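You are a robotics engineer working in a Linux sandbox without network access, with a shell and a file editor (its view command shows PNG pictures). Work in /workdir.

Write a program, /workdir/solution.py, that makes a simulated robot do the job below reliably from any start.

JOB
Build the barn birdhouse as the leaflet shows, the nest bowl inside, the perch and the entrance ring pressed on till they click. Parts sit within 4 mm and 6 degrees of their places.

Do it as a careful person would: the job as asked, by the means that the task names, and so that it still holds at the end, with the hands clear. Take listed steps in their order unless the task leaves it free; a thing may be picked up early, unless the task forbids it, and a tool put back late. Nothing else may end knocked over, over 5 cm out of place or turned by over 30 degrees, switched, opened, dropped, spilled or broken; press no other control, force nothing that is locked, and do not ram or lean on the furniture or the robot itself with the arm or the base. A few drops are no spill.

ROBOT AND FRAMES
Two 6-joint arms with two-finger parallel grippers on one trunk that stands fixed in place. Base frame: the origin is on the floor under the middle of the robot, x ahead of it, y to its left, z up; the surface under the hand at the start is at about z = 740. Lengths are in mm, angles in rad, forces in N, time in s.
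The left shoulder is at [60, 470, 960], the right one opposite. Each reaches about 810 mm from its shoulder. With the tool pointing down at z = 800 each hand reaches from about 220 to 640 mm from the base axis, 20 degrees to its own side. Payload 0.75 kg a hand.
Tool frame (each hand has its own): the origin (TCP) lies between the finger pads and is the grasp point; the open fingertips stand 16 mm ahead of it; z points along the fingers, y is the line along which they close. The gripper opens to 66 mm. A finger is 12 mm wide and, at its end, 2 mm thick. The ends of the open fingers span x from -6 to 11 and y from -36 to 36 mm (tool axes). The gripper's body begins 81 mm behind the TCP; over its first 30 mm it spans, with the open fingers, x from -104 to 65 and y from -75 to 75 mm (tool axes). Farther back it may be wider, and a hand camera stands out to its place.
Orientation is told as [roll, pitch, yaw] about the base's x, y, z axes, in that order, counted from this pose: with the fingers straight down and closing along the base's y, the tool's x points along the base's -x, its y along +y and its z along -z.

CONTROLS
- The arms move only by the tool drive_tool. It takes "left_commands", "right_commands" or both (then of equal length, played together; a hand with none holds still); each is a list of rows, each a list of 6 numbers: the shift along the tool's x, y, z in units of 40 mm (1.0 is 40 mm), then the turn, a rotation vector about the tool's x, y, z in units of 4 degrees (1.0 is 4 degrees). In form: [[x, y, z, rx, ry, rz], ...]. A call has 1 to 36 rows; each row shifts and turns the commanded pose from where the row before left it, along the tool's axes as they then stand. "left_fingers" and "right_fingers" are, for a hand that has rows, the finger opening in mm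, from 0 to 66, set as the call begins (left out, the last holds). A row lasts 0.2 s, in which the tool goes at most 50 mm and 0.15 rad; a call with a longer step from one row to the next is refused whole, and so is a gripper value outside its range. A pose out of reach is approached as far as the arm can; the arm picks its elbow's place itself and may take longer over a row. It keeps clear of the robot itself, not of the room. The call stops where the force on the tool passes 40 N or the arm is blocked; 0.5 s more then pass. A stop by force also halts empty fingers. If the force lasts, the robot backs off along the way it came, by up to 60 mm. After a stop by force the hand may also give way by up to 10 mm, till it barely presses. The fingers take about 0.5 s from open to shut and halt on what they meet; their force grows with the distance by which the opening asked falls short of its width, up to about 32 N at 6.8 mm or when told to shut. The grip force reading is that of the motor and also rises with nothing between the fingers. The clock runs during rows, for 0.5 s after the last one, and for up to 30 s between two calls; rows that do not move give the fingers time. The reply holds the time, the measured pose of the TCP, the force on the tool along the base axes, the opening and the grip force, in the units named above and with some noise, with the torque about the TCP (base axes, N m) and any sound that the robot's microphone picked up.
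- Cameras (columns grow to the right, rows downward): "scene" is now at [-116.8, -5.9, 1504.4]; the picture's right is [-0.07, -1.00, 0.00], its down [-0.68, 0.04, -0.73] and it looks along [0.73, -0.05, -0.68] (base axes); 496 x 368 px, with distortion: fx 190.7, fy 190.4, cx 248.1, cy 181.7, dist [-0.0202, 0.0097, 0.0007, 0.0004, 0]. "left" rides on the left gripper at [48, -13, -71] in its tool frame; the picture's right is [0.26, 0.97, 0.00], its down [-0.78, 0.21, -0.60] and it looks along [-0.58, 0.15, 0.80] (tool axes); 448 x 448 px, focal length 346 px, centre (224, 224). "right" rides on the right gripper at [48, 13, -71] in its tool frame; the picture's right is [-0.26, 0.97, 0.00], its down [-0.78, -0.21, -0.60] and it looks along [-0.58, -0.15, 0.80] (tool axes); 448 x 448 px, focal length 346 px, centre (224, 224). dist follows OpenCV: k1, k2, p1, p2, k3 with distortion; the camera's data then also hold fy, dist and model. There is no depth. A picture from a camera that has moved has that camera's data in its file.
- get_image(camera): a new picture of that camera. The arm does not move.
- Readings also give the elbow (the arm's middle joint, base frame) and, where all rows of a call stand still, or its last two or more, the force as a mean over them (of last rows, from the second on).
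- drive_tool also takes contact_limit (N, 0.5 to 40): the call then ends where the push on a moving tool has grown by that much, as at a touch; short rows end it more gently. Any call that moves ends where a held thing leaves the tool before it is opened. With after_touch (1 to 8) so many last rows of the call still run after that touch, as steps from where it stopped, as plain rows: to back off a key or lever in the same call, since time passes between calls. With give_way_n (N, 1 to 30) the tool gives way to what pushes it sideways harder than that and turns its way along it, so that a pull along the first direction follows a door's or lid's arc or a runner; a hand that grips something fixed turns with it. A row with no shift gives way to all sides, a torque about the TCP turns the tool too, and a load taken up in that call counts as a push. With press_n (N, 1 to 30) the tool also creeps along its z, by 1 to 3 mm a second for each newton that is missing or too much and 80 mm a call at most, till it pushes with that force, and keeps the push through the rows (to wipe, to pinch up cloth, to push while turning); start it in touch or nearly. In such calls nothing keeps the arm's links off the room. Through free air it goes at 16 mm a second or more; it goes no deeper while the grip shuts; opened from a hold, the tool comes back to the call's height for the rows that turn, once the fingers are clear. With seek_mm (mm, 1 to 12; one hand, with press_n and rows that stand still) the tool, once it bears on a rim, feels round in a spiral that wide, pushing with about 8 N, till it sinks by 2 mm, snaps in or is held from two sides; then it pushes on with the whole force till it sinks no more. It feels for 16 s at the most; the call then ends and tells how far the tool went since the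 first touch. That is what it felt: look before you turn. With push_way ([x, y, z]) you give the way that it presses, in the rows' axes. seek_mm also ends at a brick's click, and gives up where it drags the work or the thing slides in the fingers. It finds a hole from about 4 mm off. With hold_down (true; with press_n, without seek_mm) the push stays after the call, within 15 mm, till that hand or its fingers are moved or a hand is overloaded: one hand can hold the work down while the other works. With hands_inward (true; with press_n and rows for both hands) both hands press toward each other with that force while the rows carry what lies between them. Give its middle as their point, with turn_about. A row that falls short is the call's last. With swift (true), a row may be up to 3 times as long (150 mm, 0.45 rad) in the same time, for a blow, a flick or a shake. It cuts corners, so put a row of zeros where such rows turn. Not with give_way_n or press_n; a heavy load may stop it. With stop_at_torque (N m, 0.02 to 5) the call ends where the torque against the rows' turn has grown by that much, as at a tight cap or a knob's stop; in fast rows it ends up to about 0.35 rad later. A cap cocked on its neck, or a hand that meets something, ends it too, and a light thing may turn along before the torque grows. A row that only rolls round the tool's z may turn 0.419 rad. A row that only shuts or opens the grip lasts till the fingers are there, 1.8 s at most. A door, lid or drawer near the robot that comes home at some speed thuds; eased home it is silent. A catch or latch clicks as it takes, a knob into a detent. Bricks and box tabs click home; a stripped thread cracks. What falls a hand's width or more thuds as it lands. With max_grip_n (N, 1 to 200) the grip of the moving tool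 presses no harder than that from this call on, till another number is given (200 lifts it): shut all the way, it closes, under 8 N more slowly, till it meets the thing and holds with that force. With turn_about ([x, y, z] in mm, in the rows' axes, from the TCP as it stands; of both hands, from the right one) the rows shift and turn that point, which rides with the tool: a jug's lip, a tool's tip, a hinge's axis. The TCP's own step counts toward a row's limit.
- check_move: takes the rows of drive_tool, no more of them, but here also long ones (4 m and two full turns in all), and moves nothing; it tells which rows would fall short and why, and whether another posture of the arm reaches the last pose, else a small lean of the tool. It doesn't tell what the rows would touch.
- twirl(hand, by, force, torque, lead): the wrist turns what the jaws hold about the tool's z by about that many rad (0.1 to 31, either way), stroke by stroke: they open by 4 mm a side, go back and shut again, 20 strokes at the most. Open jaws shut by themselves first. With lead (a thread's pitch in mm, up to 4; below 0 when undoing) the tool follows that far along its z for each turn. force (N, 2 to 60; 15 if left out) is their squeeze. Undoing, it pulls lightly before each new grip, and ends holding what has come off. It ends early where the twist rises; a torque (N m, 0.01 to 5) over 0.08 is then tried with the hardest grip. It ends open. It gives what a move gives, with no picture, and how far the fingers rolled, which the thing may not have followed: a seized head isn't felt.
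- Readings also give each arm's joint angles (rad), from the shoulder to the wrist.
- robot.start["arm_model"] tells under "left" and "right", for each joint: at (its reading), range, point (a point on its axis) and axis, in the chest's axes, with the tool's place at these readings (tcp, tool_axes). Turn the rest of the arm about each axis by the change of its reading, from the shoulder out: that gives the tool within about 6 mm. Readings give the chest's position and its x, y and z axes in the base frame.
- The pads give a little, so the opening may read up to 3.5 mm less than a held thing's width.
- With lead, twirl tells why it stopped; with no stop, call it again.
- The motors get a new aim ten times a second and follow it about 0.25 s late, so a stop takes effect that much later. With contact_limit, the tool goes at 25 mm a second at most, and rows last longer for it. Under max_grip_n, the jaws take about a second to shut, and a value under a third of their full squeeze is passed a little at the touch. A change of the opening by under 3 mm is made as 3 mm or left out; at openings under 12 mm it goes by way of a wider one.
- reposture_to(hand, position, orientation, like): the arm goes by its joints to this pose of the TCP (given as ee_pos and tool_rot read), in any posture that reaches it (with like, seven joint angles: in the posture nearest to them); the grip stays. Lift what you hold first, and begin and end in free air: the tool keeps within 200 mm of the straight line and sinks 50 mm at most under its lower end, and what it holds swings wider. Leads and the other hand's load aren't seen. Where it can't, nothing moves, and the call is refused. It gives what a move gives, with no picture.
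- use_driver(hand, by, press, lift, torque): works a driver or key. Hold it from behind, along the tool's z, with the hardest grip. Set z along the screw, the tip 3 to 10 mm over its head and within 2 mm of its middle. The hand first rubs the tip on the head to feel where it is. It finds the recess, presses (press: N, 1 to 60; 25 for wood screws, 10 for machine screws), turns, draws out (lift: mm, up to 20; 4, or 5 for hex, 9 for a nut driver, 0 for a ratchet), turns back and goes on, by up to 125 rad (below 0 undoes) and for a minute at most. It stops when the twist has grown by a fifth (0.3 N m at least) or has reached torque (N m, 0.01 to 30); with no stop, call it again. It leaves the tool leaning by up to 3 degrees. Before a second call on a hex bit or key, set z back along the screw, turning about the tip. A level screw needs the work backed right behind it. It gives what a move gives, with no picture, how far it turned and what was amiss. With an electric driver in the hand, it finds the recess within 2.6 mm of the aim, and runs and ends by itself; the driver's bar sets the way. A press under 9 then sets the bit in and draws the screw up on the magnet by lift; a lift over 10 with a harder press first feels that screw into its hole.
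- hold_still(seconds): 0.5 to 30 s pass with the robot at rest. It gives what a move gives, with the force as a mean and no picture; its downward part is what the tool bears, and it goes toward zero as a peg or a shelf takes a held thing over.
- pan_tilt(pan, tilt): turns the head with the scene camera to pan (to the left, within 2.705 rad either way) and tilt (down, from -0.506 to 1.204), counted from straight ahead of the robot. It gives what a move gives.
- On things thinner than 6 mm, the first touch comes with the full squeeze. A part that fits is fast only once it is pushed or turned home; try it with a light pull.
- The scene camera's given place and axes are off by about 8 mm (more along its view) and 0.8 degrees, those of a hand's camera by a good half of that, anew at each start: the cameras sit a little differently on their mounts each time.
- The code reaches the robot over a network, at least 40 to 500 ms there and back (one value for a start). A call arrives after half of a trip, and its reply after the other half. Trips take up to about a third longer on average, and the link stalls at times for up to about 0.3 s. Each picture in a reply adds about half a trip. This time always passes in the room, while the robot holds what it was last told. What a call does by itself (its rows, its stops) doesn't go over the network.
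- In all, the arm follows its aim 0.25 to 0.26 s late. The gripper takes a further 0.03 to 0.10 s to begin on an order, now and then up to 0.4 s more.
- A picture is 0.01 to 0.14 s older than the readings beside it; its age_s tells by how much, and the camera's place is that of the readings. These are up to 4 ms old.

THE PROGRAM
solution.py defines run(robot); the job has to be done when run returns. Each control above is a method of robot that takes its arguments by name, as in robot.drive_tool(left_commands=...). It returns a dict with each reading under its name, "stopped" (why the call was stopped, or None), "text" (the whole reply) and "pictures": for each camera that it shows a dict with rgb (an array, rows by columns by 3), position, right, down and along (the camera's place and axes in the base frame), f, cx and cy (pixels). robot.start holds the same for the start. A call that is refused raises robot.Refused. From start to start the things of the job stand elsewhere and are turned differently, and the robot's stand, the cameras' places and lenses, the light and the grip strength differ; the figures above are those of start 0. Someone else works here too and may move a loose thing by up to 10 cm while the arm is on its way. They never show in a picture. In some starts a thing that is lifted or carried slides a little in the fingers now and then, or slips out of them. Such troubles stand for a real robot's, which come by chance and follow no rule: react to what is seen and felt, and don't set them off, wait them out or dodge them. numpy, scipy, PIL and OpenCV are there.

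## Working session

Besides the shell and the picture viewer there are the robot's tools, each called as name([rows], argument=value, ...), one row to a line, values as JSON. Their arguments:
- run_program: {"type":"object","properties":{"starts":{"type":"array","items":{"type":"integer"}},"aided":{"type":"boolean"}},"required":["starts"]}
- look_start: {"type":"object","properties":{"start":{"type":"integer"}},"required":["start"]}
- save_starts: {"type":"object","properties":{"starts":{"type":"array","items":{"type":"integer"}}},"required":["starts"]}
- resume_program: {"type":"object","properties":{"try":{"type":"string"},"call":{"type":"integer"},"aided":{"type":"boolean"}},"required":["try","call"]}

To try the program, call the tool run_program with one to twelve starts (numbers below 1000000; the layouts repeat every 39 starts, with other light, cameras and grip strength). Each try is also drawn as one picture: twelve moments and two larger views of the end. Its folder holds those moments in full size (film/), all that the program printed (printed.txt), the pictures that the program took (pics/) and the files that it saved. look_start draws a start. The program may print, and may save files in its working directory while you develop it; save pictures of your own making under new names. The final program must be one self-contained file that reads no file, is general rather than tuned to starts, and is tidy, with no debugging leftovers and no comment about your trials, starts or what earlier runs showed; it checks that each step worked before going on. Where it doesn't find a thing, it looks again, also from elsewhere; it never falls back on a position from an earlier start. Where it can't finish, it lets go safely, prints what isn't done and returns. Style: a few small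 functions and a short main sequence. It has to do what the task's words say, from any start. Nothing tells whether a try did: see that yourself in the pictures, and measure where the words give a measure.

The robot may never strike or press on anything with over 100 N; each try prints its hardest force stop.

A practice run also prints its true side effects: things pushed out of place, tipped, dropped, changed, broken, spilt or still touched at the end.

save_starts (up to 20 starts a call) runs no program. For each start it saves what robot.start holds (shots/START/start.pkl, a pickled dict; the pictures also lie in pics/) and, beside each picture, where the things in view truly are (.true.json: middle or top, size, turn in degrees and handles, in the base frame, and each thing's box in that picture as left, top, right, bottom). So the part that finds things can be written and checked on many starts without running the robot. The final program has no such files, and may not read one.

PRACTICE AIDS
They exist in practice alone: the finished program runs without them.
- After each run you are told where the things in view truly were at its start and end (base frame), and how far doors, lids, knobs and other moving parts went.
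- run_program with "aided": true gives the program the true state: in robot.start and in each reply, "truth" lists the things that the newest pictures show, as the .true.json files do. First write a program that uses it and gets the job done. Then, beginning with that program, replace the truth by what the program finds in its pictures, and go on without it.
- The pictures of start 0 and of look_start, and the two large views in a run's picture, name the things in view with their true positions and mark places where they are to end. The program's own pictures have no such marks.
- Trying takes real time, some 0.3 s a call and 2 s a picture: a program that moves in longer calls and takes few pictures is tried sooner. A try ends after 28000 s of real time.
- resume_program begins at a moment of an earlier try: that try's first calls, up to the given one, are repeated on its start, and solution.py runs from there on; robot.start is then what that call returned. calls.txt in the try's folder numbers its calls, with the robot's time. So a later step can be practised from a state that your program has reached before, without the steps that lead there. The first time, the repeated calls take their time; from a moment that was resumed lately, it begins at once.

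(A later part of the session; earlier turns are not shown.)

```bash
cd /workdir && cat src/sa_build.py
```

```text
# ---------------------------------------------------------------- handling the parts

class Handler(Scout):
    """Picks parts up, carries them and puts them down."""

    def __init__(self, robot):
        super().__init__(robot)
        self.places, self.snapped, self.oriented = {}, set(), set()

    def behold(self, hand, name, scale=1):
        self.eyes.take(hand)
        self.world.slacken(name, scale)
        return self.eyes.measure(name)

    def pick(self, name, move):
        world, hand, arm, part = self.world, move.hand, self.arms[move.hand], PARTS[name]

        def tool(back):
            return world.pose(name) @ move.grasp @ shift(0, 0, -back)
        self.arms[OTHER[hand]].park()
        arm.travel(backward(hand, tool(BACK_OFF)), part.opening)
        for back in (26, 17) if name == "floor" else (20, 0):
            if not self.behold(hand, name, .7):
                raise Lost(name)
            arm.glide(tool(back), 7)
        arm.settle(tool(back), 1)
        if back:
            arm.glide(tool(0), 4)
            log('      entered', to_twist(inv(tool(0)) @ arm.tool()) * [1, 1, 1, 57, 57, 57])
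        if (inv(tool(0)) @ arm.tool())[2, 3] < (-5.5 if back else -3.5) or gap(tool(0), arm.tool())[0] > 7:
            world.blocked.append(tool(0))
            self.let_go(hand, name)
            raise Trouble(f"the way to the {name} is blocked")
        width = arm.grip(0)
        log('gripped', name, width, to_twist(inv(tool(0)) @ arm.tool()) * [1, 1, 1, 57, 57, 57])
        if abs(width - part.width + 1) > 5:
            self.let_go(hand, name)
            raise Trouble(f"the fingers missed the {name}")
        out = (world.pose("floor") @ part.mouth)[:3, 2] if world.parent[name] == "floor" else Z
        self.move, self.source = move, world.pose(name, "board")
        askew = to_twist(shift(-PAD) @ inv(tool(0)) @ arm.tool() @ shift(PAD)) * [1, 0, 1, 0, 1, 0]
        world.put(name, hand, inv(move.grasp @ about(PAD, to_pose(askew))), spread(.8, .8))
        arm.load, arm.unladen = name, arm.sag
        if name == "floor":
            arm.sag = arm.sag + LADEN
            arm.follow(skid(world, hand, arm.carried()), free=False)
            log('skid', arm.joints())
        arm.glide(shift(out * part.lift) @ arm.tool(), 5, free=False)
        self.check_hold(hand, name, 2)
        log('in hand', name, world.opening[hand], to_twist(shift(-PAD) @ world.pose(name, hand) @ move.grasp @ shift(PAD)) * [1, 1, 1, 57, 57, 57])

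    def check_hold(self, hand, name, scale=1):
        if self.world.opening[hand] < 3 or not self.behold(hand, name, scale):
            raise Lost(name)

    def let_go(self, hand, name):
        arm = self.arms[hand]
        arm.sag, arm.load = arm.unladen if arm.load else arm.sag, None
        arm.grip(PARTS[name].opening)
        arm.glide(arm.tool() @ shift(0, 0, -BACK_OFF), 7)

    def lower(self, hand, name, frame, look=True):
        """Stands the held part at a pose."""
        arm, above = self.arms[hand], 7 + 12 * (name in RACKED)

        def tool(height):
            return shift(0, 0, height) @ frame @ inv(self.world.pose(name, hand))
        arm.travel(backward(hand, tool(PARTS[name].lift)))
        if look:
            self.check_hold(hand, name)
        arm.glide(tool(above), 7)
        arm.settle(tool(above), 2)
        arm.glide(tool(-5), 2, free=False)

    def regrip(self, hand, name):
        """Stands a part that has slid in the fingers where it came from, and takes hold of it anew."""
        world, arm = self.world, self.arms[hand]
        if name in LOOSE:
            return self.set_down(hand, name, world.pose("board") @ self.source)
        self.lower(hand, name, world.pose("board") @ self.source)
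        self.check_hold(hand, name, 2)
        tool = world.pose(name) @ self.move.grasp
        arm.grip(PARTS[name].width + 8)
        arm.glide(tool, 3)
        arm.settle(tool, 1.5)
        arm.grip(0)
        world.put(name, hand, inv(self.move.grasp), spread(1.5, 1.5))
        arm.glide(shift(Z * PARTS[name].lift) @ arm.tool(), 5, free=False)
        self.check_hold(hand, name, 2)

    def set_down(self, hand, name, frame):
        world = self.world
        self.lower(hand, name, frame)
        log('set down', to_twist(inv(frame) @ world.pose(name)) * [1, 1, 1, 57, 57, 57])
        reached = world.pose(name)
        yaw = np.degrees(to_twist(reached @ inv(frame))[5])
        self.eyes.rest(name, shift(reached[:2, 3], frame[2, 3]) @ spin(Z, yaw) @ pose(frame[:3, :3]), 2.5, 2.5)
        self.let_go(hand, name)
        if not self.behold(hand, name):
            raise Lost(name)

    def shift_aside(self, name, site):
        move, frame = relay(self.world, name, site)
        log('relay', name, move.hand, move.ease, frame[:3, 3])
        self.pick(name, move)
        self.set_down(move.hand, name, frame)

    def drag(self, racks, way):
        """Slides the board over the table by one of these empty racks."""
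        world = self.world
        hand, grasp = handle(world, racks, way)
        arm = self.arms[hand]

        def tool(back):
            return world.pose("board") @ grasp @ shift(0, 0, -back)
        self.arms[OTHER[hand]].park()
        arm.travel(backward(hand, tool(BACK_OFF)), RACK_OPENING)
        self.eyes.take(hand)
        self.eyes.measure_all(world.known())
        arm.glide(tool(0), 7)
        arm.settle(tool(0), 1.5)
        if abs(arm.grip(0) - 24) < 4:
            point = carry(arm.tool(), PAD)
            with contextlib.suppress(Trouble):
                arm.haul(way)
            self.follow_board(point, (carry(arm.tool(), PAD) - point) * [1, 1, 0])
        arm.grip(RACK_OPENING)
        arm.glide(arm.tool() @ shift(0, 0, -BACK_OFF), 7)
        self.locate_board(hand)

    def follow_board(self, point, moved):
        """Notes that a point of the board has moved; pulled off its middle, the board turns as well."""
        board = self.world.pose("board")
        lever = (point - board[:3, 3]) * [1, 1, 0]
        yaw = np.degrees(np.cross(lever, moved)[2] / (lever @ lever + 230 ** 2))
        log('board moved', moved, yaw)
        move = adjoint(inv(board) @ shift(point))
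        cover = move @ spread((3, 3, .2), (.1, .1, 2)) @ move.T
        self.world.put("board", None, shift(moved) @ about(point, spin(Z, yaw)) @ board, cover)

    def locate_board(self, hand):
        """Measures the board anew by the house and by what else stands on it."""
        point = self.world.pose("floor")[:3, 3]
        for slant in (1, .3, 2):
            wish = unit(unit((point - SHOULDER[hand]) * [1, 1, 0]) * slant - Z)
            if self.watch(hand, point, 280, wish, ignore=SHAPES) and (self.eyes.measure("floor") or self.eyes.spot("floor")):
                self.eyes.measure_all(self.world.known())
                return log('board', to_twist(self.world.pose('board')) * [1, 1, 1, 57, 57, 57])
        raise Trouble("the floor is not to be seen")

    def splay(self):
        """How much farther apart the gables' tops are than their feet."""
        return np.subtract(*[carry(self.world.pose(name, "floor"), Z * NOTCH)[1] for name in GABLES]) - 108

    def square_up(self):
        """Leans both gables against the walls with a fingertip each, as the beam's friction keeps them splayed."""
        world, touches = self.world, {}

        def tool(hand, depth):
            touch, inward = touches[hand]
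            return world.pose("floor") @ shift(inward * depth) @ touch
        for arm in self.arms.values():
            arm.park()
        for hand, name in zip(HANDS, GABLES):
            touches[hand] = nudging(world, hand, name)
            self.arms[hand].travel(backward(hand, tool(hand, -40)), 0)
            self.eyes.take(hand)
            self.eyes.measure_all(["floor", name])
            self.arms[hand].glide(tool(hand, -9), 8)
            self.arms[hand].settle(tool(hand, -9), 1)
        for hand, arm in self.arms.items():
            arm.follow(backward(hand, [tool(hand, depth) for depth in np.linspace(-8, 2, 8)]), free=False)
            log('nudge', hand, to_twist(inv(world.pose('floor', None)) @ arm.tool() @ inv(touches[hand][0]))[:3], (world.pose(hand, 'floor') - touches[hand][0])[:3, 3])
        for hand, arm in self.arms.items():
            arm.glide(tool(hand, -40), 8)
        for name in [*GABLES, "beam"]:
            world.put(name, "floor", self.places[name], world.slack(name) * 2)

    def clinch(self, name, hands):
        """Squeezes the perch or the ring home, with one finger behind the gable. True at its snap."""
        hand, grasp = pinching(self.world, name, hands)
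        arm, (opening, width), clear = self.arms[hand], PINCHES[name][2:], (148 - grasp[2, 3]) / -grasp[2, 2]

        def tool(back):
            return self.world.pose("floor") @ grasp @ shift(0, 0, -back)
        if len(hands) > 1:
            self.arms[OTHER[hand]].park()
        arm.travel(backward(hand, tool(clear)), opening)
        if not self.behold(hand, "floor") | self.eyes.measure("front gable"):
            raise Lost("floor")
        reached = opening
        with contextlib.suppress(Trouble):
            arm.glide(tool(0), 7)
            arm.settle(tool(0), 1)
            if gap(tool(0), arm.tool())[0] < 4:
                reached = arm.grip(width - 9)
        log('clinch', hand, grasp[:3, 2], self.world.opening[hand], arm.heard, arm.reply[hand + '_gripper_force'], to_twist(inv(tool(0)) @ arm.tool()) * [1, 1, 1, 57, 57, 57])
        if "snap" in arm.heard or "click" in arm.heard:
            self.snapped.add(name)
        else:
            self.world.blocked.append(tool(0))
        arm.grip(opening)
        arm.glide(tool(clear), 8)
        self.world.slacken("floor", 2)
        if reached < width - 5 and name not in self.snapped:
            raise Lost(name)
        return name in self.snapped


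PECKS = [(0, 0), (0, 0), (0, .6), (0, -.6), (.6, 0), (-.6, 0), (0, 1.2), (0, -1.2)]
# For parts that go in by one edge first: the sides that edge may be on, and stations (mm to that side, mm up, tilt).
INTO_SLOT = [(-2, 2, 10), (-2, -3, 10), (2, -3.5, 10), (2, -4, 0), (.6, -7, 0)]
HOOKS = {"flower gable": ([Y], INTO_SLOT), "front gable": ([-Y], INTO_SLOT),
         "beam": ([X, -X], [(-3, 2, 18), (-3, -4, 18), (1.8, -4, 18), (1.8, -4, 0), (.6, -7, 0)]),
         "ring": ([Y], [(2, 1, 8), (2, -2.5, 8), (-1.5, -3, 8), (-1.2, -4, 2), (-.5, -5.5, 1)])}


class Fitting:
    """Brings a held part to its place. Motions are told in the mouth's frame, from where the part begins to enter."""

    def __init__(self, builder, name):
        self.builder, self.world, self.name, self.part = builder, builder.world, name, PARTS[name]
        self.hand, self.place = builder.move.hand, self.part.place @ builder.move.turn
        self.arm, self.cameras, self.hosts = builder.arms[self.hand], [self.hand], HOSTS.get(name, ["floor"])
        self.tip = inv(self.place) @ self.part.mouth @ shift(0, 0, -self.part.depth)
        self.hold = self.world.pose(name, self.hand) @ self.tip
        self.weights = np.r_[1, 1, .3, np.maximum(self.part.half[::-1] * .5, 12), max(self.part.half.max() * .8, 12)]

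    def mouth(self):
        """The mouth's pose, as the parts that form it really stand."""
        frames = [self.world.pose(host) @ inv(self.builder.places[host]) for host in self.hosts]
        if len(frames) == 1:
            return frames[0] @ self.part.mouth
        ends = [carry(frame, self.part.mouth[:3, 3] + Y * y) for frame, y in zip(frames, (54, -54))]
        return pose((self.world.pose("floor") @ self.part.mouth)[:3, :3], np.mean(ends, 0))

    def tool(self, motion):
        return self.mouth() @ motion @ inv(self.hold)

    def reached(self):
        return inv(self.mouth()) @ self.world.pose(self.name) @ self.tip

    def sunk(self):
        """How deep the part is in, at its highest corner."""
        corners = carry(self.reached(), level(rect(*self.part.half * 1.6), 0))
        return 0 if norm(corners.mean(0)[:2]) > 3 else -corners[:, 2].max()

    def report(self, tag):
        log(tag, to_twist(self.reached()) * [1, 1, 1, 57, 57, 57], round(self.sunk(), 1))

    def sight(self):
        """Measures the part and the house with the cameras that are on them."""
        world, eyes, seen = self.world, self.builder.eyes, set()
        bearing = list(dict.fromkeys(["floor", *self.hosts]))
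        others = [name for name in self.builder.places if name not in [*bearing, self.name, "bowl"]]
        for name in [*bearing, *others, self.name]:
            world.slacken(name, .6 if name == "floor" else 1)
        for hand in self.cameras:
            eyes.take(hand)
            seen |= {name for name in bearing if eyes.measure(name, far=name not in seen)}
            eyes.measure_all(others)
            seen |= {name for name in [self.name] if eyes.measure(name, far=name not in seen)}
        self.report('sight')
        if self.name not in seen:
            raise Lost(self.name)
        if not seen & set(bearing):
            raise Lost("floor")

    def hover(self, motion, within):
        self.hold = self.world.pose(self.name, self.hand) @ self.tip
        self.arm.glide(self.tool(shift(0, 0, 4) @ motion), 4)
        self.arm.settle(self.tool(motion), within, self.hold, self.weights)
        self.report('hover')

    def slide(self, motions, short=False):
        tools = np.array([self.tool(motion) for motion in motions])
        self.arm.follow(self.arm.supple(tools, self.hold, self.weights) if short else backward(self.hand, tools), free=False)
        self.report('slide')
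        self.sight()

    def approach(self):
        other, point = OTHER[self.hand], carry(self.mouth(), (0, 0, 14))
        aside = np.sign(self.part.mouth[1, 3]) * (self.name in GABLES)
        self.arm.travel(backward(self.hand, self.tool(shift(0, aside * 14, 24))))
        wish = unit(unit((point - SHOULDER[other]) * [1, 1, 0]) - Z * .5) * .6
        if "panel" in self.name:
            wish = wish * .6 - self.mouth()[:3, 2] * .7
        if self.name in PINCHES:
            wish = self.world.pose("floor")[:3, :3] @ (X - Z * .4)
        if self.name != "bowl" and self.builder.post(other, point, 200, wish, ignore=[self.name]):
            self.cameras.insert(0, other)
        self.sight()
        self.hover(shift(0, aside * 2, 6), 1.6)

    def hampered(self):
        """Whether the part has slid so far in the fingers that the hand can't bring it home."""
        slid = norm(carry(inv(self.builder.move.grasp) @ self.world.pose(self.hand, self.name), PAD) - PAD)
        joints = backward(self.hand, self.tool(shift(0, 0, -self.part.depth)))
        clear = Room(self.world, self.hand, [self.name]).clearance(joints, self.part.width)[0]
        log('hampered?', round(slid, 1), round(clear, 1), round(leeway(joints), 2))
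        return slid > 16 or slid > 4 and (clear < -1 or leeway(joints) < -.05)

    def circling(self, radius, z):
        """A rubbing motion. On the roof it keeps across the ridge, as the gables would tilt along it."""
        angles, twist = np.linspace(0, 4 * np.pi, 20), radius / max(self.part.half.max(), 25)
        sizes = np.minimum(angles / np.pi, 1) * np.minimum(4 - angles / np.pi, 1)
        return [shift(radius * size * np.cos(angle), radius * size * np.sin(angle) * (self.name not in ROOF), z)
                @ spin(Z, np.degrees(twist * size * np.sin(angle * 1.5)) * .7) for angle, size in zip(angles, sizes)]

    def hook(self):
        """Tilts one edge into the mouth, draws it against the rim and swings the part on. False if there is no room."""
        (sides, stations), options = HOOKS[self.name], []
        rows = np.vstack([np.linspace(first, second, 4, False) for first, second in zip(stations, stations[1:])])
        room = Room(self.world, self.hand, SHAPES)
        for side in sides:
            edge = side * (self.part.half @ np.abs(side[:2]))
            motions = [shift(side * mm + Z * z) @ about(edge, spin(np.cross(Z, side), tilt)) for mm, z, tilt in rows]
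            joints = backward(self.hand, [self.tool(motion) for motion in motions])
            options.append((min(leeway(joints).min() * 100 + 4, room.clearance(joints, 20).min() - 6), side[0], motions))
        value, _, motions = max(options)
        log('hook', [round(option[0], 1) for option in options])
        if value > 0:
            self.hover(motions[0], .8)
            self.slide(motions[1:])
        return value > 0

    def enter(self):
        """Gets the part's end into its mouth: by hooking it, by straight tries a little apart, and by feeling round."""
        for attempt, aim in enumerate(PECKS):
            self.sight()
            if not (self.name in HOOKS and (attempt % 2 == 0 or self.name == "ring") and self.hook()):
                self.hover(shift(aim, 1.8), .5)
                self.slide([shift(aim, z) for z in np.linspace(1, -3.5, 6)], short=True)
            for radius in (1.3, 2.3)[:attempt // 3 if self.name in (*GABLES, *ROOF, "perch") else attempt + 1]:
                if self.sunk() < 1.4:
                    self.slide(self.circling(radius, -3.5))
            if self.sunk() >= 1.4:
                return
            self.arm.glide(self.tool(shift(0, 0, 6)), 3)
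        raise Trouble(f"the {self.name} does not go in")

    def seat(self):
        """Slides the part home, or as far as it goes before its snap."""
        depth = self.part.depth - 2 * (self.name in PINCHES)
        for radius, beyond in ((0, 1), (1, 2), (1.8, 4), (2.5, 6)):
            if self.sunk() > depth - 1.6 - .8 * (self.name in ROOF):
                return
            zs = np.linspace(-max(self.sunk(), 3), -depth - beyond, 8)
            self.slide([shift(0, 0, z) for z in zs] + (self.circling(radius, zs[-1]) if radius else []))
        if self.sunk() < depth / 2:
            raise Trouble(f"the {self.name} sticks")

    def straighten(self):
        """Draws a leaning roof back over the floor's middle by the part that sits on it."""
        for gain in (1, 1.5, 2):
            lean = (self.world.pose(self.name, "floor") - self.place)[1, 3]
            log('lean', round(lean, 1), [round((self.world.pose(g, 'floor') @ shift(0, 0, 125))[1, 3], 1) for g in GABLES])
            if abs(lean) < 1.5:
                return
            self.slide([shift(0, -lean * gain * share, -self.part.depth) for share in (.3, .6, 1)])

    def release(self):
        offset = to_twist(inv(self.place) @ self.world.pose(self.name, "floor"))
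        self.world.put(self.name, "floor", self.place, spread(1.5, 1.5), offset * .7)
        self.builder.places[self.name] = self.place
        self.builder.let_go(self.hand, self.name)
        self.sight()


class Builder(Handler):
    """Works through the leaflet, taking up each part from the state that it is in."""

    def site(self):
        """Where the floor is, or is to go: near enough for both arms, the path toward the right one."""
        if "floor" in self.places:
            return self.world.pose("floor")
        board = self.world.pose("board")
        return shift(carry(board, (-98, 12 - board[1, 3], 26)))

    def in_the_way(self, name):
        world, site = self.world, self.site()
        plot = inv([site @ shift(0, -10, 0)]), np.array([[80, 90, 100]])
        near = distances(carry(world.pose(name), HULLS[name]), plot).min()
        return near < 12 or near < 60 and mounting(world, name, site).ease < 2

    def misplaced(self, name):
        if name == "floor" or name in self.snapped:
            return False
        part, frame = PARTS[name], self.world.pose(name, "floor")
        middle = shift(SHAPES[name].boxes[0].mean(0))
        mm, degrees = min([gap(frame @ like @ middle, part.place @ middle) for like in part.alike], key=lambda miss: miss[1])
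        if len(part.alike) > 4:
            degrees = np.degrees(np.arccos(np.clip(frame[:3, 2] @ part.place[:3, 2], -1, 1)))
        log('off', name, round(mm, 1), round(degrees, 1))
        return (mm > 4.7 or degrees > 8) if name in PINCHES else (mm > 3.2 or degrees > 5)

    def at_the_brink(self, name):
        return carry(self.world.pose(name, "board"), HULLS[name])[:, 0].min() < -168

    def clear_of(self, hinders):
        """Moves one loose part that hinders aside. True if none does."""
        for name in SMALL:
            if name in self.world.parent and name not in self.places and hinders(name):
                self.shift_aside(name, self.site())
                return False
        return True

    def empty_racks(self, side):
        return [name for name in RACKED if name in self.places and RACKED[name][1, 3] * side > 0]

    def drawn(self, side):
        """How far one side of the board has come from where it was."""
        return carry(self.world.pose("board"), Y * side * 220) - carry(self.home, Y * side * 220)

    def fetch(self, name):
        move = mounting(self.world, name, self.site())
        side = np.sign(RACKED[name][1, 3]) if name in RACKED else 0
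        log('plan', name, move.hand, round(move.ease, 1), 'z', move.grasp[:3, 2])
        if move.ease < 1.5 and self.empty_racks(side) and norm(self.drawn(side)) < 70:
            if self.clear_of(self.at_the_brink):
                self.drag(self.empty_racks(side), -X * (50 if move.ease < -10 else 28))
        elif move.ease > 1:
            if name != "floor" or self.clear_of(self.in_the_way):
                self.pick(name, move)
        elif name in LOOSE:
            if name != "floor" or self.clear_of(self.in_the_way):
                self.shift_aside(name, self.site())
        else:
            raise Trouble(f"the {name} is out of reach")

    def return_board(self):
        """Pushes the board back if it was drawn far."""
        for _ in range(4):
            side = max((1, -1), key=lambda side: norm(self.drawn(side)))
            if norm(self.drawn(side)) < 36:
                return
            self.drag(self.empty_racks(side), -self.drawn(side) * [1, 1, 0])
        raise Trouble("the board is not back in its place")

    def fit(self, name):
        if name == "floor":
            self.set_down(self.move.hand, name, self.site())
            self.places[name] = EYE
            return
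        fitting = self.f = Fitting(self, name)
        fitting.approach()
        if fitting.hampered():
            fitting.arm.glide(fitting.tool(shift(0, 0, 24)), 4)
            self.arms[OTHER[fitting.hand]].park()
            return self.regrip(fitting.hand, name)
        try:
            fitting.enter()
            fitting.seat()
            if name == "ring" and not any(self.clinch(name, [OTHER[fitting.hand]]) for _ in range(2)):
                raise Trouble("the ring did not click")
        except Trouble:
            fitting.arm.glide(fitting.tool(shift(0, 0, 24)), 4)
            raise
        if name in ROOF:
            fitting.straighten()
        fitting.release()
        if name == "beam":
            log('splay', self.splay())
        if name == "beam" and self.splay() > 1.3:
            self.square_up()

    def advance(self, name):
        """Takes the next step with a part. True once it is in place."""
        world = self.world
        if name not in world.parent:
            raise Lost(name)
        elif world.parent[name] in HANDS:
            self.fit(name)
        elif name not in self.places:
            if name in ("perch", "hat") and name not in self.oriented:
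                self.orient(name)
                self.oriented.add(name)
            self.fetch(name)
        elif self.misplaced(name):
            del self.places[name]
        elif name in PINCHES and name not in self.snapped:
            if not self.clinch(name, HANDS):
                raise Trouble(f"the {name} did not click")
            world.put(name, "floor", self.places[name], spread(1, 1))
        else:
            return True
        return False

    def refind(self, name):
        """Looks for a lost part: in the fingers, where it last was, and then all over the board."""
        world = self.world
        for hand, arm in self.arms.items():
            if arm.load == name:
                if world.opening[hand] > 3 and self.regard(OTHER[hand], name):
                    return
                if world.opening[hand] > 3:
                    self.lower(hand, name, world.pose("board") @ self.source, look=False)
                self.let_go(hand, name)
        if name == "floor":
            hand = self.nearer(world.pose(name)[:3, 3])
            with contextlib.suppress(Trouble):
                return self.locate_board(hand)
            self.overview([name])
            return self.locate_board(hand)
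        last = [world.pose(name)[:3, 3]] if name in world.parent else []
        world.forget(name)
        self.oriented.discard(name)
        place = self.places.pop(name, PARTS[name].place)
        if last and norm(last[0] - (self.site() @ place)[:3, 3]) < 40 and self.inspect(name, "floor", place):
            self.places[name] = place
        elif name in LOOSE:
            self.sweep([name], [np.r_[point[:2], BOARD + 15] for point in last])
        else:
            self.inspect(name, "board", RACKED[name])

    def mount(self, name):
        troubles = 0
        for _ in range(20):
            try:
                if self.advance(name):
                    return
            except Trouble as trouble:
                print(f"{name}: {trouble}")
                log('TROUBLE', trouble)
                troubles += 1
                if troubles > 3:
                    raise
                if isinstance(trouble, Lost):
                    self.refind(trouble.name)
        raise Trouble(f"the {name} does not get to its place")

    def review(self):
        """Looks the house over from both sides. Gives the parts that are not in place."""
        seen = {"floor", "bowl"}
        for hand in HANDS:
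            self.arms[OTHER[hand]].park()
            point = carry(self.world.pose("floor"), (0, 0, 110))
            if self.watch(hand, point, 260, unit(point - SHOULDER[hand]), ignore=self.places):
                for name in self.places:
                    self.world.slacken(name)
                seen |= {name for name in self.places if name != "bowl" and self.eyes.measure(name, far=name not in seen)}
        log('review', seen)
        return [name for name in PARTS if name not in self.places or self.misplaced(name)]

    def retire(self):
        """Puts back what a hand still holds, and takes both hands away."""
        for hand, arm in self.arms.items():
            if arm.load:
                name = arm.load
                with contextlib.suppress(Trouble, self.robot.Refused):
                    arm.glide(shift(0, 0, 30) @ arm.tool())
                    self.set_down(hand, name, self.world.pose("board") @ self.source)
        for arm in self.arms.values():
            with contextlib.suppress(Trouble, self.robot.Refused):
                if arm.load:
                    self.let_go(arm.hand, arm.load)
                arm.park()
```

```bash
cd /workdir && cat src/sb_main.py src/s9_scout.py
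```

```text
def run(robot):
    builder = Builder(robot)
    try:
        builder.survey()
        for name in PARTS:
            builder.mount(name)
        builder.return_board()
        undone = builder.review()
    except (Trouble, robot.Refused) as trouble:
        print("Stopped:", trouble)
        undone = [name for name in PARTS if name not in builder.places]
    builder.retire()
    print("Not in place: " + ", ".join(undone) if undone else "The birdhouse is built.")

# ---------------------------------------------------------------- finding the parts

SMALL = ("beam", "bowl", "hat", "ring", "cupola", "perch")
SWEEPS = [(-60, -290), (-60, 290), (-80, 150), (-80, -100), (110, -90), (110, 60), (90, 330), (-150, 380),
          (-150, -380), (60, -380), (170, 250)]


class Scout:
    """Moves the hand cameras about to calibrate the arms and to find things."""

    def __init__(self, robot):
        self.robot, self.world = robot, World()
        self.arms = {hand: Arm(robot, self.world, hand) for hand in HANDS}
        self.eyes = Eyes(robot, self.world)

    def post(self, hand, point, distance, wish, unlike=(), ignore=()):
        """Turns a hand's camera on a point. False where the arm can't get a view."""
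        for joints in itertools.islice(vantages(self.world, hand, point, distance, wish, unlike, ignore), 3):
            with contextlib.suppress(Trouble):
                self.arms[hand].travel(joints, OPEN)
                return True
        return False

    def watch(self, hand, *view, **options):
        if self.post(hand, *view, **options):
            self.eyes.take(hand)
            return True
        return False

    def nearer(self, point):
        """The hand on a point's side, or else the empty one; the other arm is parked."""
        hand = min(HANDS, key=lambda hand: (bool(self.arms[hand].load), norm(point - SHOULDER[hand])))
        self.arms[OTHER[hand]].park()
        return hand

    def overview(self, names):
        """Finds large things with the head's camera."""
        for arm in self.arms.values():
            arm.park()
        for pan, tilt in ((0, .9), (-.25, .8), (.25, 1)):
            self.robot.pan_tilt(pan=pan, tilt=tilt)
            self.eyes.take("scene")
            if all(self.eyes.spot(name) for name in names):
                return
        raise Trouble(f"the {' or the '.join(names)} is not in sight")

    def calibrate(self, hand):
        """Views the floor from unlike postures, which tells the arm's errors."""
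        used = []
        self.arms[OTHER[hand]].park()
        for distance in (300, 250, 280, 230, 250):
            if self.watch(hand, self.world.pose("floor")[:3, 3], distance, -Z * .4, used):
                used.append(self.world.joints(hand))
                if self.eyes.measure("floor", far=False) or self.eyes.spot("floor"):
                    self.eyes.measure_all([name for name in self.world.known() if name != "floor"])
                    for name in self.missing(SMALL) * (len(used) > 2):
                        self.eyes.spot(name)

    def missing(self, names):
        return [name for name in names if name not in self.world.parent]

    def sweep(self, names, first=()):
        """Looks over the board place by place, and then closer at what was glimpsed, till these things are found."""
        places = [*first, *carry(self.world.pose("board"), level(SWEEPS, 15))]
        glimpsed = []
        for point in places:
            if self.missing(names) and self.watch(self.nearer(point), point, 290, -Z, ignore=SHAPES):
                self.eyes.measure_all(self.world.known())
                for name in self.missing(names):
                    if not self.eyes.spot(name):
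                        glimpsed += [(name, place) for place in self.eyes.glimpses(name)]
        for k, (name, point) in enumerate(glimpsed[:12]):
            again = any(norm(point - other) < 30 for _, other in glimpsed[:k])
            wish = -Z + unit(point - SHOULDER[HANDS[int(point[1] < 0)]]) * again
            if self.missing([name]) and self.watch(self.nearer(point), point, 190, wish):
                self.eyes.spot(name)

    def regard(self, hand, name):
        """Measures a part that the other hand holds. True if it is seen."""
        frame = self.world.pose(name) @ shift(SHAPES[name].boxes[0].mean(0))
        for wish in (frame[:3, 1], -frame[:3, 1], -Z):
            if self.watch(hand, frame[:3, 3], 220, wish, ignore=[name]):
                self.world.slacken(name, 2)
                if self.eyes.measure(name):
                    return True
        return False

    def inspect(self, name, parent, frame):
        """Looks for a thing at a given seat, from one side after another. True if it is there."""
        point = carry(self.world.pose(parent) @ frame, SHAPES[name].boxes[0].mean(0))
        for wish in (X - Z, Y - Z, -Y - Z):
            self.world.put(name, parent, frame, spread(1.5, 1.5))
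            if self.watch(self.nearer(point), point, 230, wish * .6, ignore=[name]) and self.eyes.measure(name):
                return True
        self.world.forget(name)
        return False

    def orient(self, name):
        """Tells which way round the perch or the hat lies, by the dark of its socket or slot."""
        world, eyes = self.world, self.eyes
        for side in (1, -1, 0, 1):
            point, wish = world.pose(name)[:3, 3], -Z if name == "hat" else world.pose(name)[:3, 2] * side - Z * .6
            if self.watch(self.nearer(point), point, 150, wish * 2, ignore=[name]) and (eyes.measure(name) or eyes.spot(name)):
                toward = unit(world.pose(eyes.eye, name)[:3, 3])[2]
                if name == "hat":
                    marks, flip = [level(np.outer([-5, 5], way), 23.5) for way in np.eye(2)], spin(Z, 90)
                else:
                    marks, flip = [level(circle(radius), np.sign(toward) * 18) for radius in (1.2, 4.3)], spin(X, 180)
                seen = [eyes.picture.project(carry(world.pose(name, eyes.eye), points)) for points in marks]
                inner, outer = [np.median(sample(eyes.picture.tint, pixels[None])[..., 0]) for pixels in seen]
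                log('orient', name, toward, inner, outer)
                if abs(toward) > .45:
                    right = inner < outer if name == "hat" else (inner < outer - .15) == (toward < 0)
                    return eyes.rest(name, world.pose(name) @ (EYE if right else flip), 1, 2)
        raise Lost(name)

    def survey(self):
        self.overview(["board", "floor"])
        for name, frame in RACKED.items():
            self.world.put(name, "board", frame, spread(.8, 1))
        for hand in HANDS:
            self.calibrate(hand)
        self.sweep(SMALL)
        self.home = self.world.pose("board")
```

```bash
cd /workdir && cat src/s8_plan.py
```

```text
# ---------------------------------------------------------------- grasps, places and plans

BACK_OFF, RACK_OPENING = 45, 46
LEANS = (-55, -45, -35, -20, 0, 10, 20, 30, 38, 45)


def holds(points, leans=LEANS, yaws=(0,), liked=20, base=EYE):
    """Tool poses in a part's frame that close along its y and lean about it, with a cost for each."""
    return [(base @ spin(Z, yaw) @ pose(DOWN, point) @ spin(Y, lean) @ shift(-PAD), abs(lean - liked) / 15 + .7 * k)
            for yaw in yaws for k, point in enumerate(points) for lean in leans]


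class Part:
    """How a part is held, and where and how it goes in. Place and mouth are in the floor's frame.

    Spare grasps serve only to move the part about on the board."""

    def __init__(self, width, grasps, alike, place, mouth, depth, half, play=24, lift=32, spare=()):
        self.width, self.opening, self.lift = width, min(width + play, OPEN), lift
        self.grasps, self.costs = map(np.array, zip(*grasps, *spare))
        self.spare = np.arange(len(self.grasps)) >= len(grasps)
        self.alike = np.array([spin(Z, yaw) for yaw in range(0, 360, alike)])
        self.place, self.mouth, self.depth, self.half = place, mouth, depth, np.array(half)


def wall_part(x):
    grasps = holds([(5, 0, 86), (25, 0, 86)], range(10, 71, 10), liked=40)
    return Part(8, grasps, 180, shift(x, 0, 0) @ spin(Z, 90), shift(x, 0, 0), TAB, (4, 28))


def gable_part(y, alike):
    grasps = holds([(29, 0, 104), (42, 0, 96)], range(10, 81, 10), range(0, alike, 180), 45)
    return Part(8, grasps, alike, shift(0, y, 0), shift(0, y, 0), TAB, (36, 4), play=30)


def panel_part(side):
    def on_slope(along, out):
        x, z = EAVE + along * UPHILL + out * OUTWARD
        return shift(side * x, 0, z) @ spin(Y, side * SLOPE)
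    grasps = holds([(69, 0, 14), (69, 0, 0)], range(30, 91, 10), liked=55)
    place = on_slope(20.65, 4) @ spin(Y, -side * 90) @ spin(Z, 90)
    return Part(8, grasps, 180, place, on_slope(24.85, 11), 11, (8, 58))


def on_front(out, z):
    return shift(0, -58 - out, z) @ UPRIGHT


def on_ridge(z, yaw=0):
    return shift(0, 0, NOTCH + z) @ spin(Z, yaw)


CROSSWISE = spin(Z, 90)
PARTS = {
    "floor": Part(29, holds([(0, -33.3, -2), (0, 33.3, -2)], LEANS[2:-1], range(0, 360, 90), 10), 360, EYE, EYE, 0, (0, 0), play=8, lift=42),
    "bowl": Part(52, holds([(0, 0, 24)]) + holds([(0, 0, 28)], (-60, -55, 35), liked=0), 10, shift(0, 0, -14), EYE, 14, (21, 21)),
    "far wall": wall_part(54), "near wall": wall_part(-54),
    "flower gable": gable_part(54, 180), "front gable": gable_part(-54, 360),
    "perch": Part(13, holds([(8, 0, 2.5)], (30, 38), (0,), 38, spin(Y, -90))
                  + holds([(-8, 0, 2.5)], (-55, -48), (180,), 0, spin(Y, -90)), 15,
                  on_front(18, PEG), on_front(8.8, PEG), 8.8, (3, 3),
                  play=16, spare=holds([(x, 0, 2.5) for x in (0, 10, -10)], LEANS[2:], (0, 180), 10, spin(Y, -90))),
    "ring": Part(48, holds([(0, 0, 2.5)], liked=0), 15, on_front(6, HOLE), on_front(6, HOLE), 6, (17, 17)),
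    "beam": Part(13, holds([(x, 0, 15) for x in (0, 25, -25, 50, -50)], base=CROSSWISE), 180,
                 on_ridge(0), on_ridge(11), 11, (7, 58), spare=holds([(2.5, 0, 33)], (35, 45, 55, 68, 80, 90), liked=0)),
    "first panel": panel_part(1), "second panel": panel_part(-1),
    "cupola": Part(28, holds([(0, 0, 17)]), 90, on_ridge(24), on_ridge(35), 11, (5, 5)),
    "hat": Part(26, holds([(0, 0, 18.5)], yaws=(0, 90)), 180, on_ridge(52), on_ridge(59), 7, (5, 5)),
    "vane": Part(49, holds([(0, 1, 31)], base=CROSSWISE) + holds([(0, -1, 31)], base=inv(CROSSWISE)), 360,
                 on_ridge(75.5, 180), on_ridge(75.5), 12.7, (6, 3)),
}


GABLES = ["flower gable", "front gable"]
ROOF = ["beam", "first panel", "second panel", "cupola", "hat", "vane"]
HOSTS = {"perch": GABLES[1:], "ring": GABLES[1:], "beam": GABLES, "first panel": GABLES, "second panel": GABLES,
         "cupola": ["beam"], "hat": ["cupola"], "vane": ["hat"]}
# For the parts that click: how the fingers lie for the squeeze, how far they stay back from its middle,
# their opening, and their width at the click.
PINCHES = {"perch": (holds([(0, 0, 0)], (15,), (180,), 15, shift(0, -73, PEG)), 7, OPEN, 43),
           "ring": (holds([(0, 0, 0)], range(-50, -19, 5), (0,), -40, shift(0, -61, HOLE)), 21, 42, 19)}
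RING_HOLD = unit((-.24, .34, .91))


def pinching(world, name, hands):
    """The hand and the tool's pose on the floor for squeezing a part home against the front gable."""
    (grasps, short, opening, _), options = PINCHES[name], []
    for hand, (grasp, cost) in itertools.product(hands, grasps):
        grasp = grasp @ shift(0, 0, -short)
        tool = world.pose("floor") @ grasp
        joints = backward(hand, [tool @ shift(0, 0, -back) for back in range(0, 61, 10)])
        room = Room(world, hand, [name] + GABLES[1:] * (name == "perch"), PARK[OTHER[hand]] if len(hands) > 1 else None)
        value = min(leeway(joints).min() * 60, room.clearance(joints, opening).min() * 2, 3)
        options += [(value - cost - 4 * world.tried(tool), len(options), hand, grasp)] * int(value > -4)
    if not options:
        raise Trouble(f"there is no room to press the {name} on")
    log('pinching', max(options)[:3])
    return max(options)[2:]


def ease(world, name, frame, way=Z * 30, rough=False):
    """How much room (mm) there is to hold a part at a pose, by hand, like pose and grasp; negative if none."""
    part, values = PARTS[name], []
    tools = (frame @ part.alike)[:, None] @ part.grasps
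    for hand in HANDS:
        joints = backward(hand, np.stack([tools, tools @ shift(0, 0, -BACK_OFF), shift(way) @ tools], 2))
        value = np.minimum(leeway(joints).min(2) * 80, 12)
        if not rough and (value > 0).any():
            room = Room(world, hand, [name], PARK[OTHER[hand]])
            clear = room.clearance(joints[value > 0].reshape(-1, 6), part.opening, nimble=3)
            value[value > 0] = np.minimum(value[value > 0], clear.reshape(-1, 3).min(1))
        value[world.tried(tools)] = -1
        awkward = (joints[:, :, 0, [3, 5]] ** 2).sum(-1) / 30 + np.maximum(1.1 - joints[..., 2].min(2), 0)
        if name == "floor":
            value = np.minimum(value, np.maximum(75 - 60 * joints[:, :, 0, 1], 4))
        values.append(value / (1 + awkward))
    return np.array(values)


def ease_at_place(world, name, site):
    """The ease of putting a part in. The ring is held so that the other hand gets at it."""
    part = PARTS[name]
    way = (site @ part.mouth)[:3, 2] * (part.depth + 15)
    askew = ((part.place @ part.alike)[:, None] @ part.grasps)[..., :3, 0] @ RING_HOLD < .98
    return np.where(part.spare | askew & (name == "ring"), -20, ease(world, name, site @ part.place, way))


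class Move:
    """The easiest hand and grasp for carrying a part, from the ease at both ends."""

    def __init__(self, name, picking, placing):
        part, value = PARTS[name], np.minimum(picking.max(1), placing.max(1))
        side, grasp = np.unravel_index((value - part.costs + 20 * (value > 1) + 10 * (value > 2.5)).argmax(), value.shape)
        like = part.alike[picking[side, :, grasp].argmax()]
        self.ease, self.hand, self.grasp = value[side, grasp], HANDS[side], like @ part.grasps[grasp]
        self.turn = part.alike[placing[side, :, grasp].argmax()] @ inv(like)


def foreseen(world, name, site):
    """The world as it should be when a part's turn comes."""
    future = copy.deepcopy(world)
    for earlier in itertools.takewhile(lambda other: other != name, PARTS):
        future.put(earlier, None, site @ PARTS[earlier].place, 0)
    return future


def mounting(world, name, site):
    future = foreseen(world, name, site)
    return Move(name, ease(future, name, future.pose(name)), ease_at_place(future, name, site))


def crowded(world, name, rest, stands, margin):
    """Whether anything is within the margin round a part that rests on the board at each of these stands."""
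    flat = carry(rest, HULLS[name])
    spans = zip(flat.min(0)[:2] - margin + 8, flat.max(0)[:2] + margin - 8)
    grid = level(list(itertools.product(*[np.linspace(a, b, 2 + int((b - a) / 16)) for a, b in spans])), 9)
    points = grid @ stands[:, :3, :3].transpose(0, 2, 1) + stands[:, None, :3, 3]
    return distances(points, world.obstacles([name], ground=False)).min(1) < 8


def resting_places(world, name, rest, site, margin):
    """Free poses on the board for a loose part."""
    spots = np.array([shift(x, y, 0) for x in range(-140, 141, 20) for y in range(-375, 376, 25)])
    yaws = np.array([spin(Z, yaw) for yaw in range(0, 1 if name in ("bowl", "ring") else 360, 30)])
    stands = (spots[:, None] @ yaws).reshape(-1, 4, 4)
    corners = np.array(list(itertools.product(*carry(rest, SHAPES[name].boxes[0]).T)))
    corners = corners @ stands[:, :3, :3].transpose(0, 2, 1) + stands[:, None, :3, 3]
    stands = world.pose("board") @ stands[(np.abs(corners[..., :2]) < [190 if name == "floor" else 162, 392]).all((1, 2))]
    if name == "floor":
        return stands[~crowded(world, name, rest, stands, 10)] @ rest
    stands = stands[~crowded(world, name, rest, stands, margin)]
    return stands[~crowded(foreseen(world, name, site), name, rest, stands, margin)] @ rest


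def relays(world, name, rest, site, goal, margin):
    """Moves to resting places, each with the lesser of its own ease and that of going on to the goal."""
    source, future = world.pose(name), foreseen(world, name, site)
    picking, near, ranked = ease(world, name, source), site if name == "floor" else source, []
    places = resting_places(world, name, rest, site, margin)
    for frame in sorted(places, key=lambda frame: np.dot(gap(frame, near), (1, .5)))[:900]:
        there = ease(world, name, frame, rough=True).max(1)
        first, second = np.minimum(picking.max(1), there).max(), np.minimum(there, goal.max(1)).max()
        if first > 1:
            ranked.append((-min(first, second, 8), len(ranked), frame))
    for _, rank, frame in sorted(ranked)[:60]:
        move = Move(name, picking, ease(world, name, frame))
        if move.ease > 1:
            value = min(move.ease, Move(name, ease(future, name, frame), goal).ease)
            yield value, -rank, move, frame @ move.turn
            if value > 6:
                return


def relay(world, name, site):
    """A move to a resting place from which a part gets on more easily. Gives the move and the pose."""
    goal = ease_at_place(foreseen(world, name, site), name, site)
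    for margin in (40, 16):
        options = list(relays(world, name, LOOSE[name][2][0], site, goal, margin))
        if options and max(options)[0] > 2.5 or name == "floor":
            break
    if not options and name == "beam":
        raising = np.where(PARTS[name].spare & (PARTS[name].costs < 4), 12, -20) + 0 * goal
        options = list(relays(world, name, shift(0, 0, 7) @ spin(Y, 90), site, raising, 16))
    if not options:
        raise Trouble(f"the {name} is out of reach")
    return max(options)[2:]


def skid(world, hand, load):
    """Joint rows that slide the gripped floor over the board till the shoulder has the strength to lift it."""
    tool, room, options = world.pose(hand), Room(world, hand, ["floor"]), []
    for angle, steps in itertools.product(range(0, 360, 15), range(1, 18)):
        rows = backward(hand, [shift(spin(Z, angle)[:3, 0] * 10 * k + Z * 8) @ tool for k in range(steps)])
        options.append((max(rows[-1, 1] - 1.06, 0) * 200 + steps, len(options), rows))
    least = min(room.clearance(options[0][2], 29, load)[0] - .5, 6)
    return next(rows for *_, rows in sorted(options) if room.clearance(rows, 29, load).min() > least)


def handle(world, racks, way):
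    """The hand and the tool's pose on the board for sliding the board along a way by one of these racks."""
    options = []
    for rack, hand in itertools.product(racks, HANDS):
        base, end = shift(RACKED[rack][:2, 3], 0) @ CROSSWISE, RACKS[rack][1] / 2 - 12
        grasps, costs = map(np.array, zip(*holds([(0, 0, 10), (end, 0, 10)], LEANS[4:], (0, 180), 20, base)))
        tools, room = world.pose("board") @ grasps, Room(world, hand, rival=PARK[OTHER[hand]])
        joints = backward(hand, np.stack([tools, shift(way * 1.6) @ tools, tools @ shift(0, 0, -BACK_OFF)], 1))
        for grasp, cost, rows in zip(grasps, costs, joints):
            clear = room.clearance(rows[::2], RACK_OPENING).min()
            options.append((min(leeway(rows).min() * 40, clear * 4, 14) - cost, len(options), hand, grasp))
    if max(options)[0] < 0:
        raise Trouble("the board can't be moved")
    return max(options)[2:]


VIEWS = np.array([spin(Z, azimuth) @ spin(Y, 90 + elevation) @ spin(Z, roll) for azimuth in range(0, 360, 15)
                  for elevation in (12, 25, 38, 50, 62, 75) for roll in range(0, 360, 30)])


def nudging(world, hand, gable):
    """The tool's pose on the floor with the tips of its shut fingers on the outside of an upright gable."""
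    inward = -unit(PARTS[gable].place[:3, 3])
    turns = VIEWS[VIEWS[:, :3, 2] @ inward > .65]
    tips = np.vstack([finger_section(0, side, 16) for side in (-1, 1)])
    foremost = tips[(inward @ turns[:, :3, :3] @ tips.T).argmax(1)]
    tools = shift(Z * 96 - X * 38 - inward * 58) @ turns @ np.array([shift(-tip) for tip in foremost])
    joints = backward(hand, world.pose("floor") @ np.stack([shift(-back * inward) @ tools for back in (0, 14, 40)], 1))
    clear = Room(world, hand).clearance(joints[:, 1], 0, nimble=3)
    value = np.minimum(np.minimum(leeway(joints).min(1) * 80, clear - 14), 12)
    if value.max() < 0:
        raise Trouble(f"there is no room to touch the {gable}")
    log('nudging', value.max())
    return tools[(value + tools[:, :3, 2] @ inward * 8 - np.abs(joints[:, 0, [3, 5]]).sum(1)).argmax()], inward


def vantages(world, hand, point, distance, wish, unlike=(), ignore=()):
    """Postures with a free view of a point, best first: along the wished direction, and unlike earlier ones."""
    reaches = [shift(point) @ VIEWS @ shift(0, 0, -distance * scale) for scale in (1, 1.3)]
    cameras = np.vstack(reaches) @ spin(X, -11)
    joints = backward(hand, cameras @ inv(world.pose(hand + " eye", hand)))
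    cost = norm(unit(point - cameras[:, :3, 3]) - unit(wish), axis=1) * norm(wish) * 1500
    cost += norm((joints - world.joints(hand)) * LEVERS, axis=1) * .4 + np.repeat([0, 250], len(VIEWS))
    if len(unlike):
        cost -= norm((joints[:, None] - unlike) * [1.5, 1.5, 1.5, 1, 1.5, .6], axis=2).min(1) * 500
    room, sight = Room(world, hand), Room(world, hand, ignore)
    for k in sorted(np.flatnonzero(leeway(joints) > .06), key=cost.__getitem__):
        ray = point + np.outer(np.linspace(25, distance * .8, 20), unit(cameras[k, :3, 3] - point))
        if sight.free(ray).min() > 4 and room.clearance(joints[k], OPEN)[0] > 28:
            yield joints[k]
```

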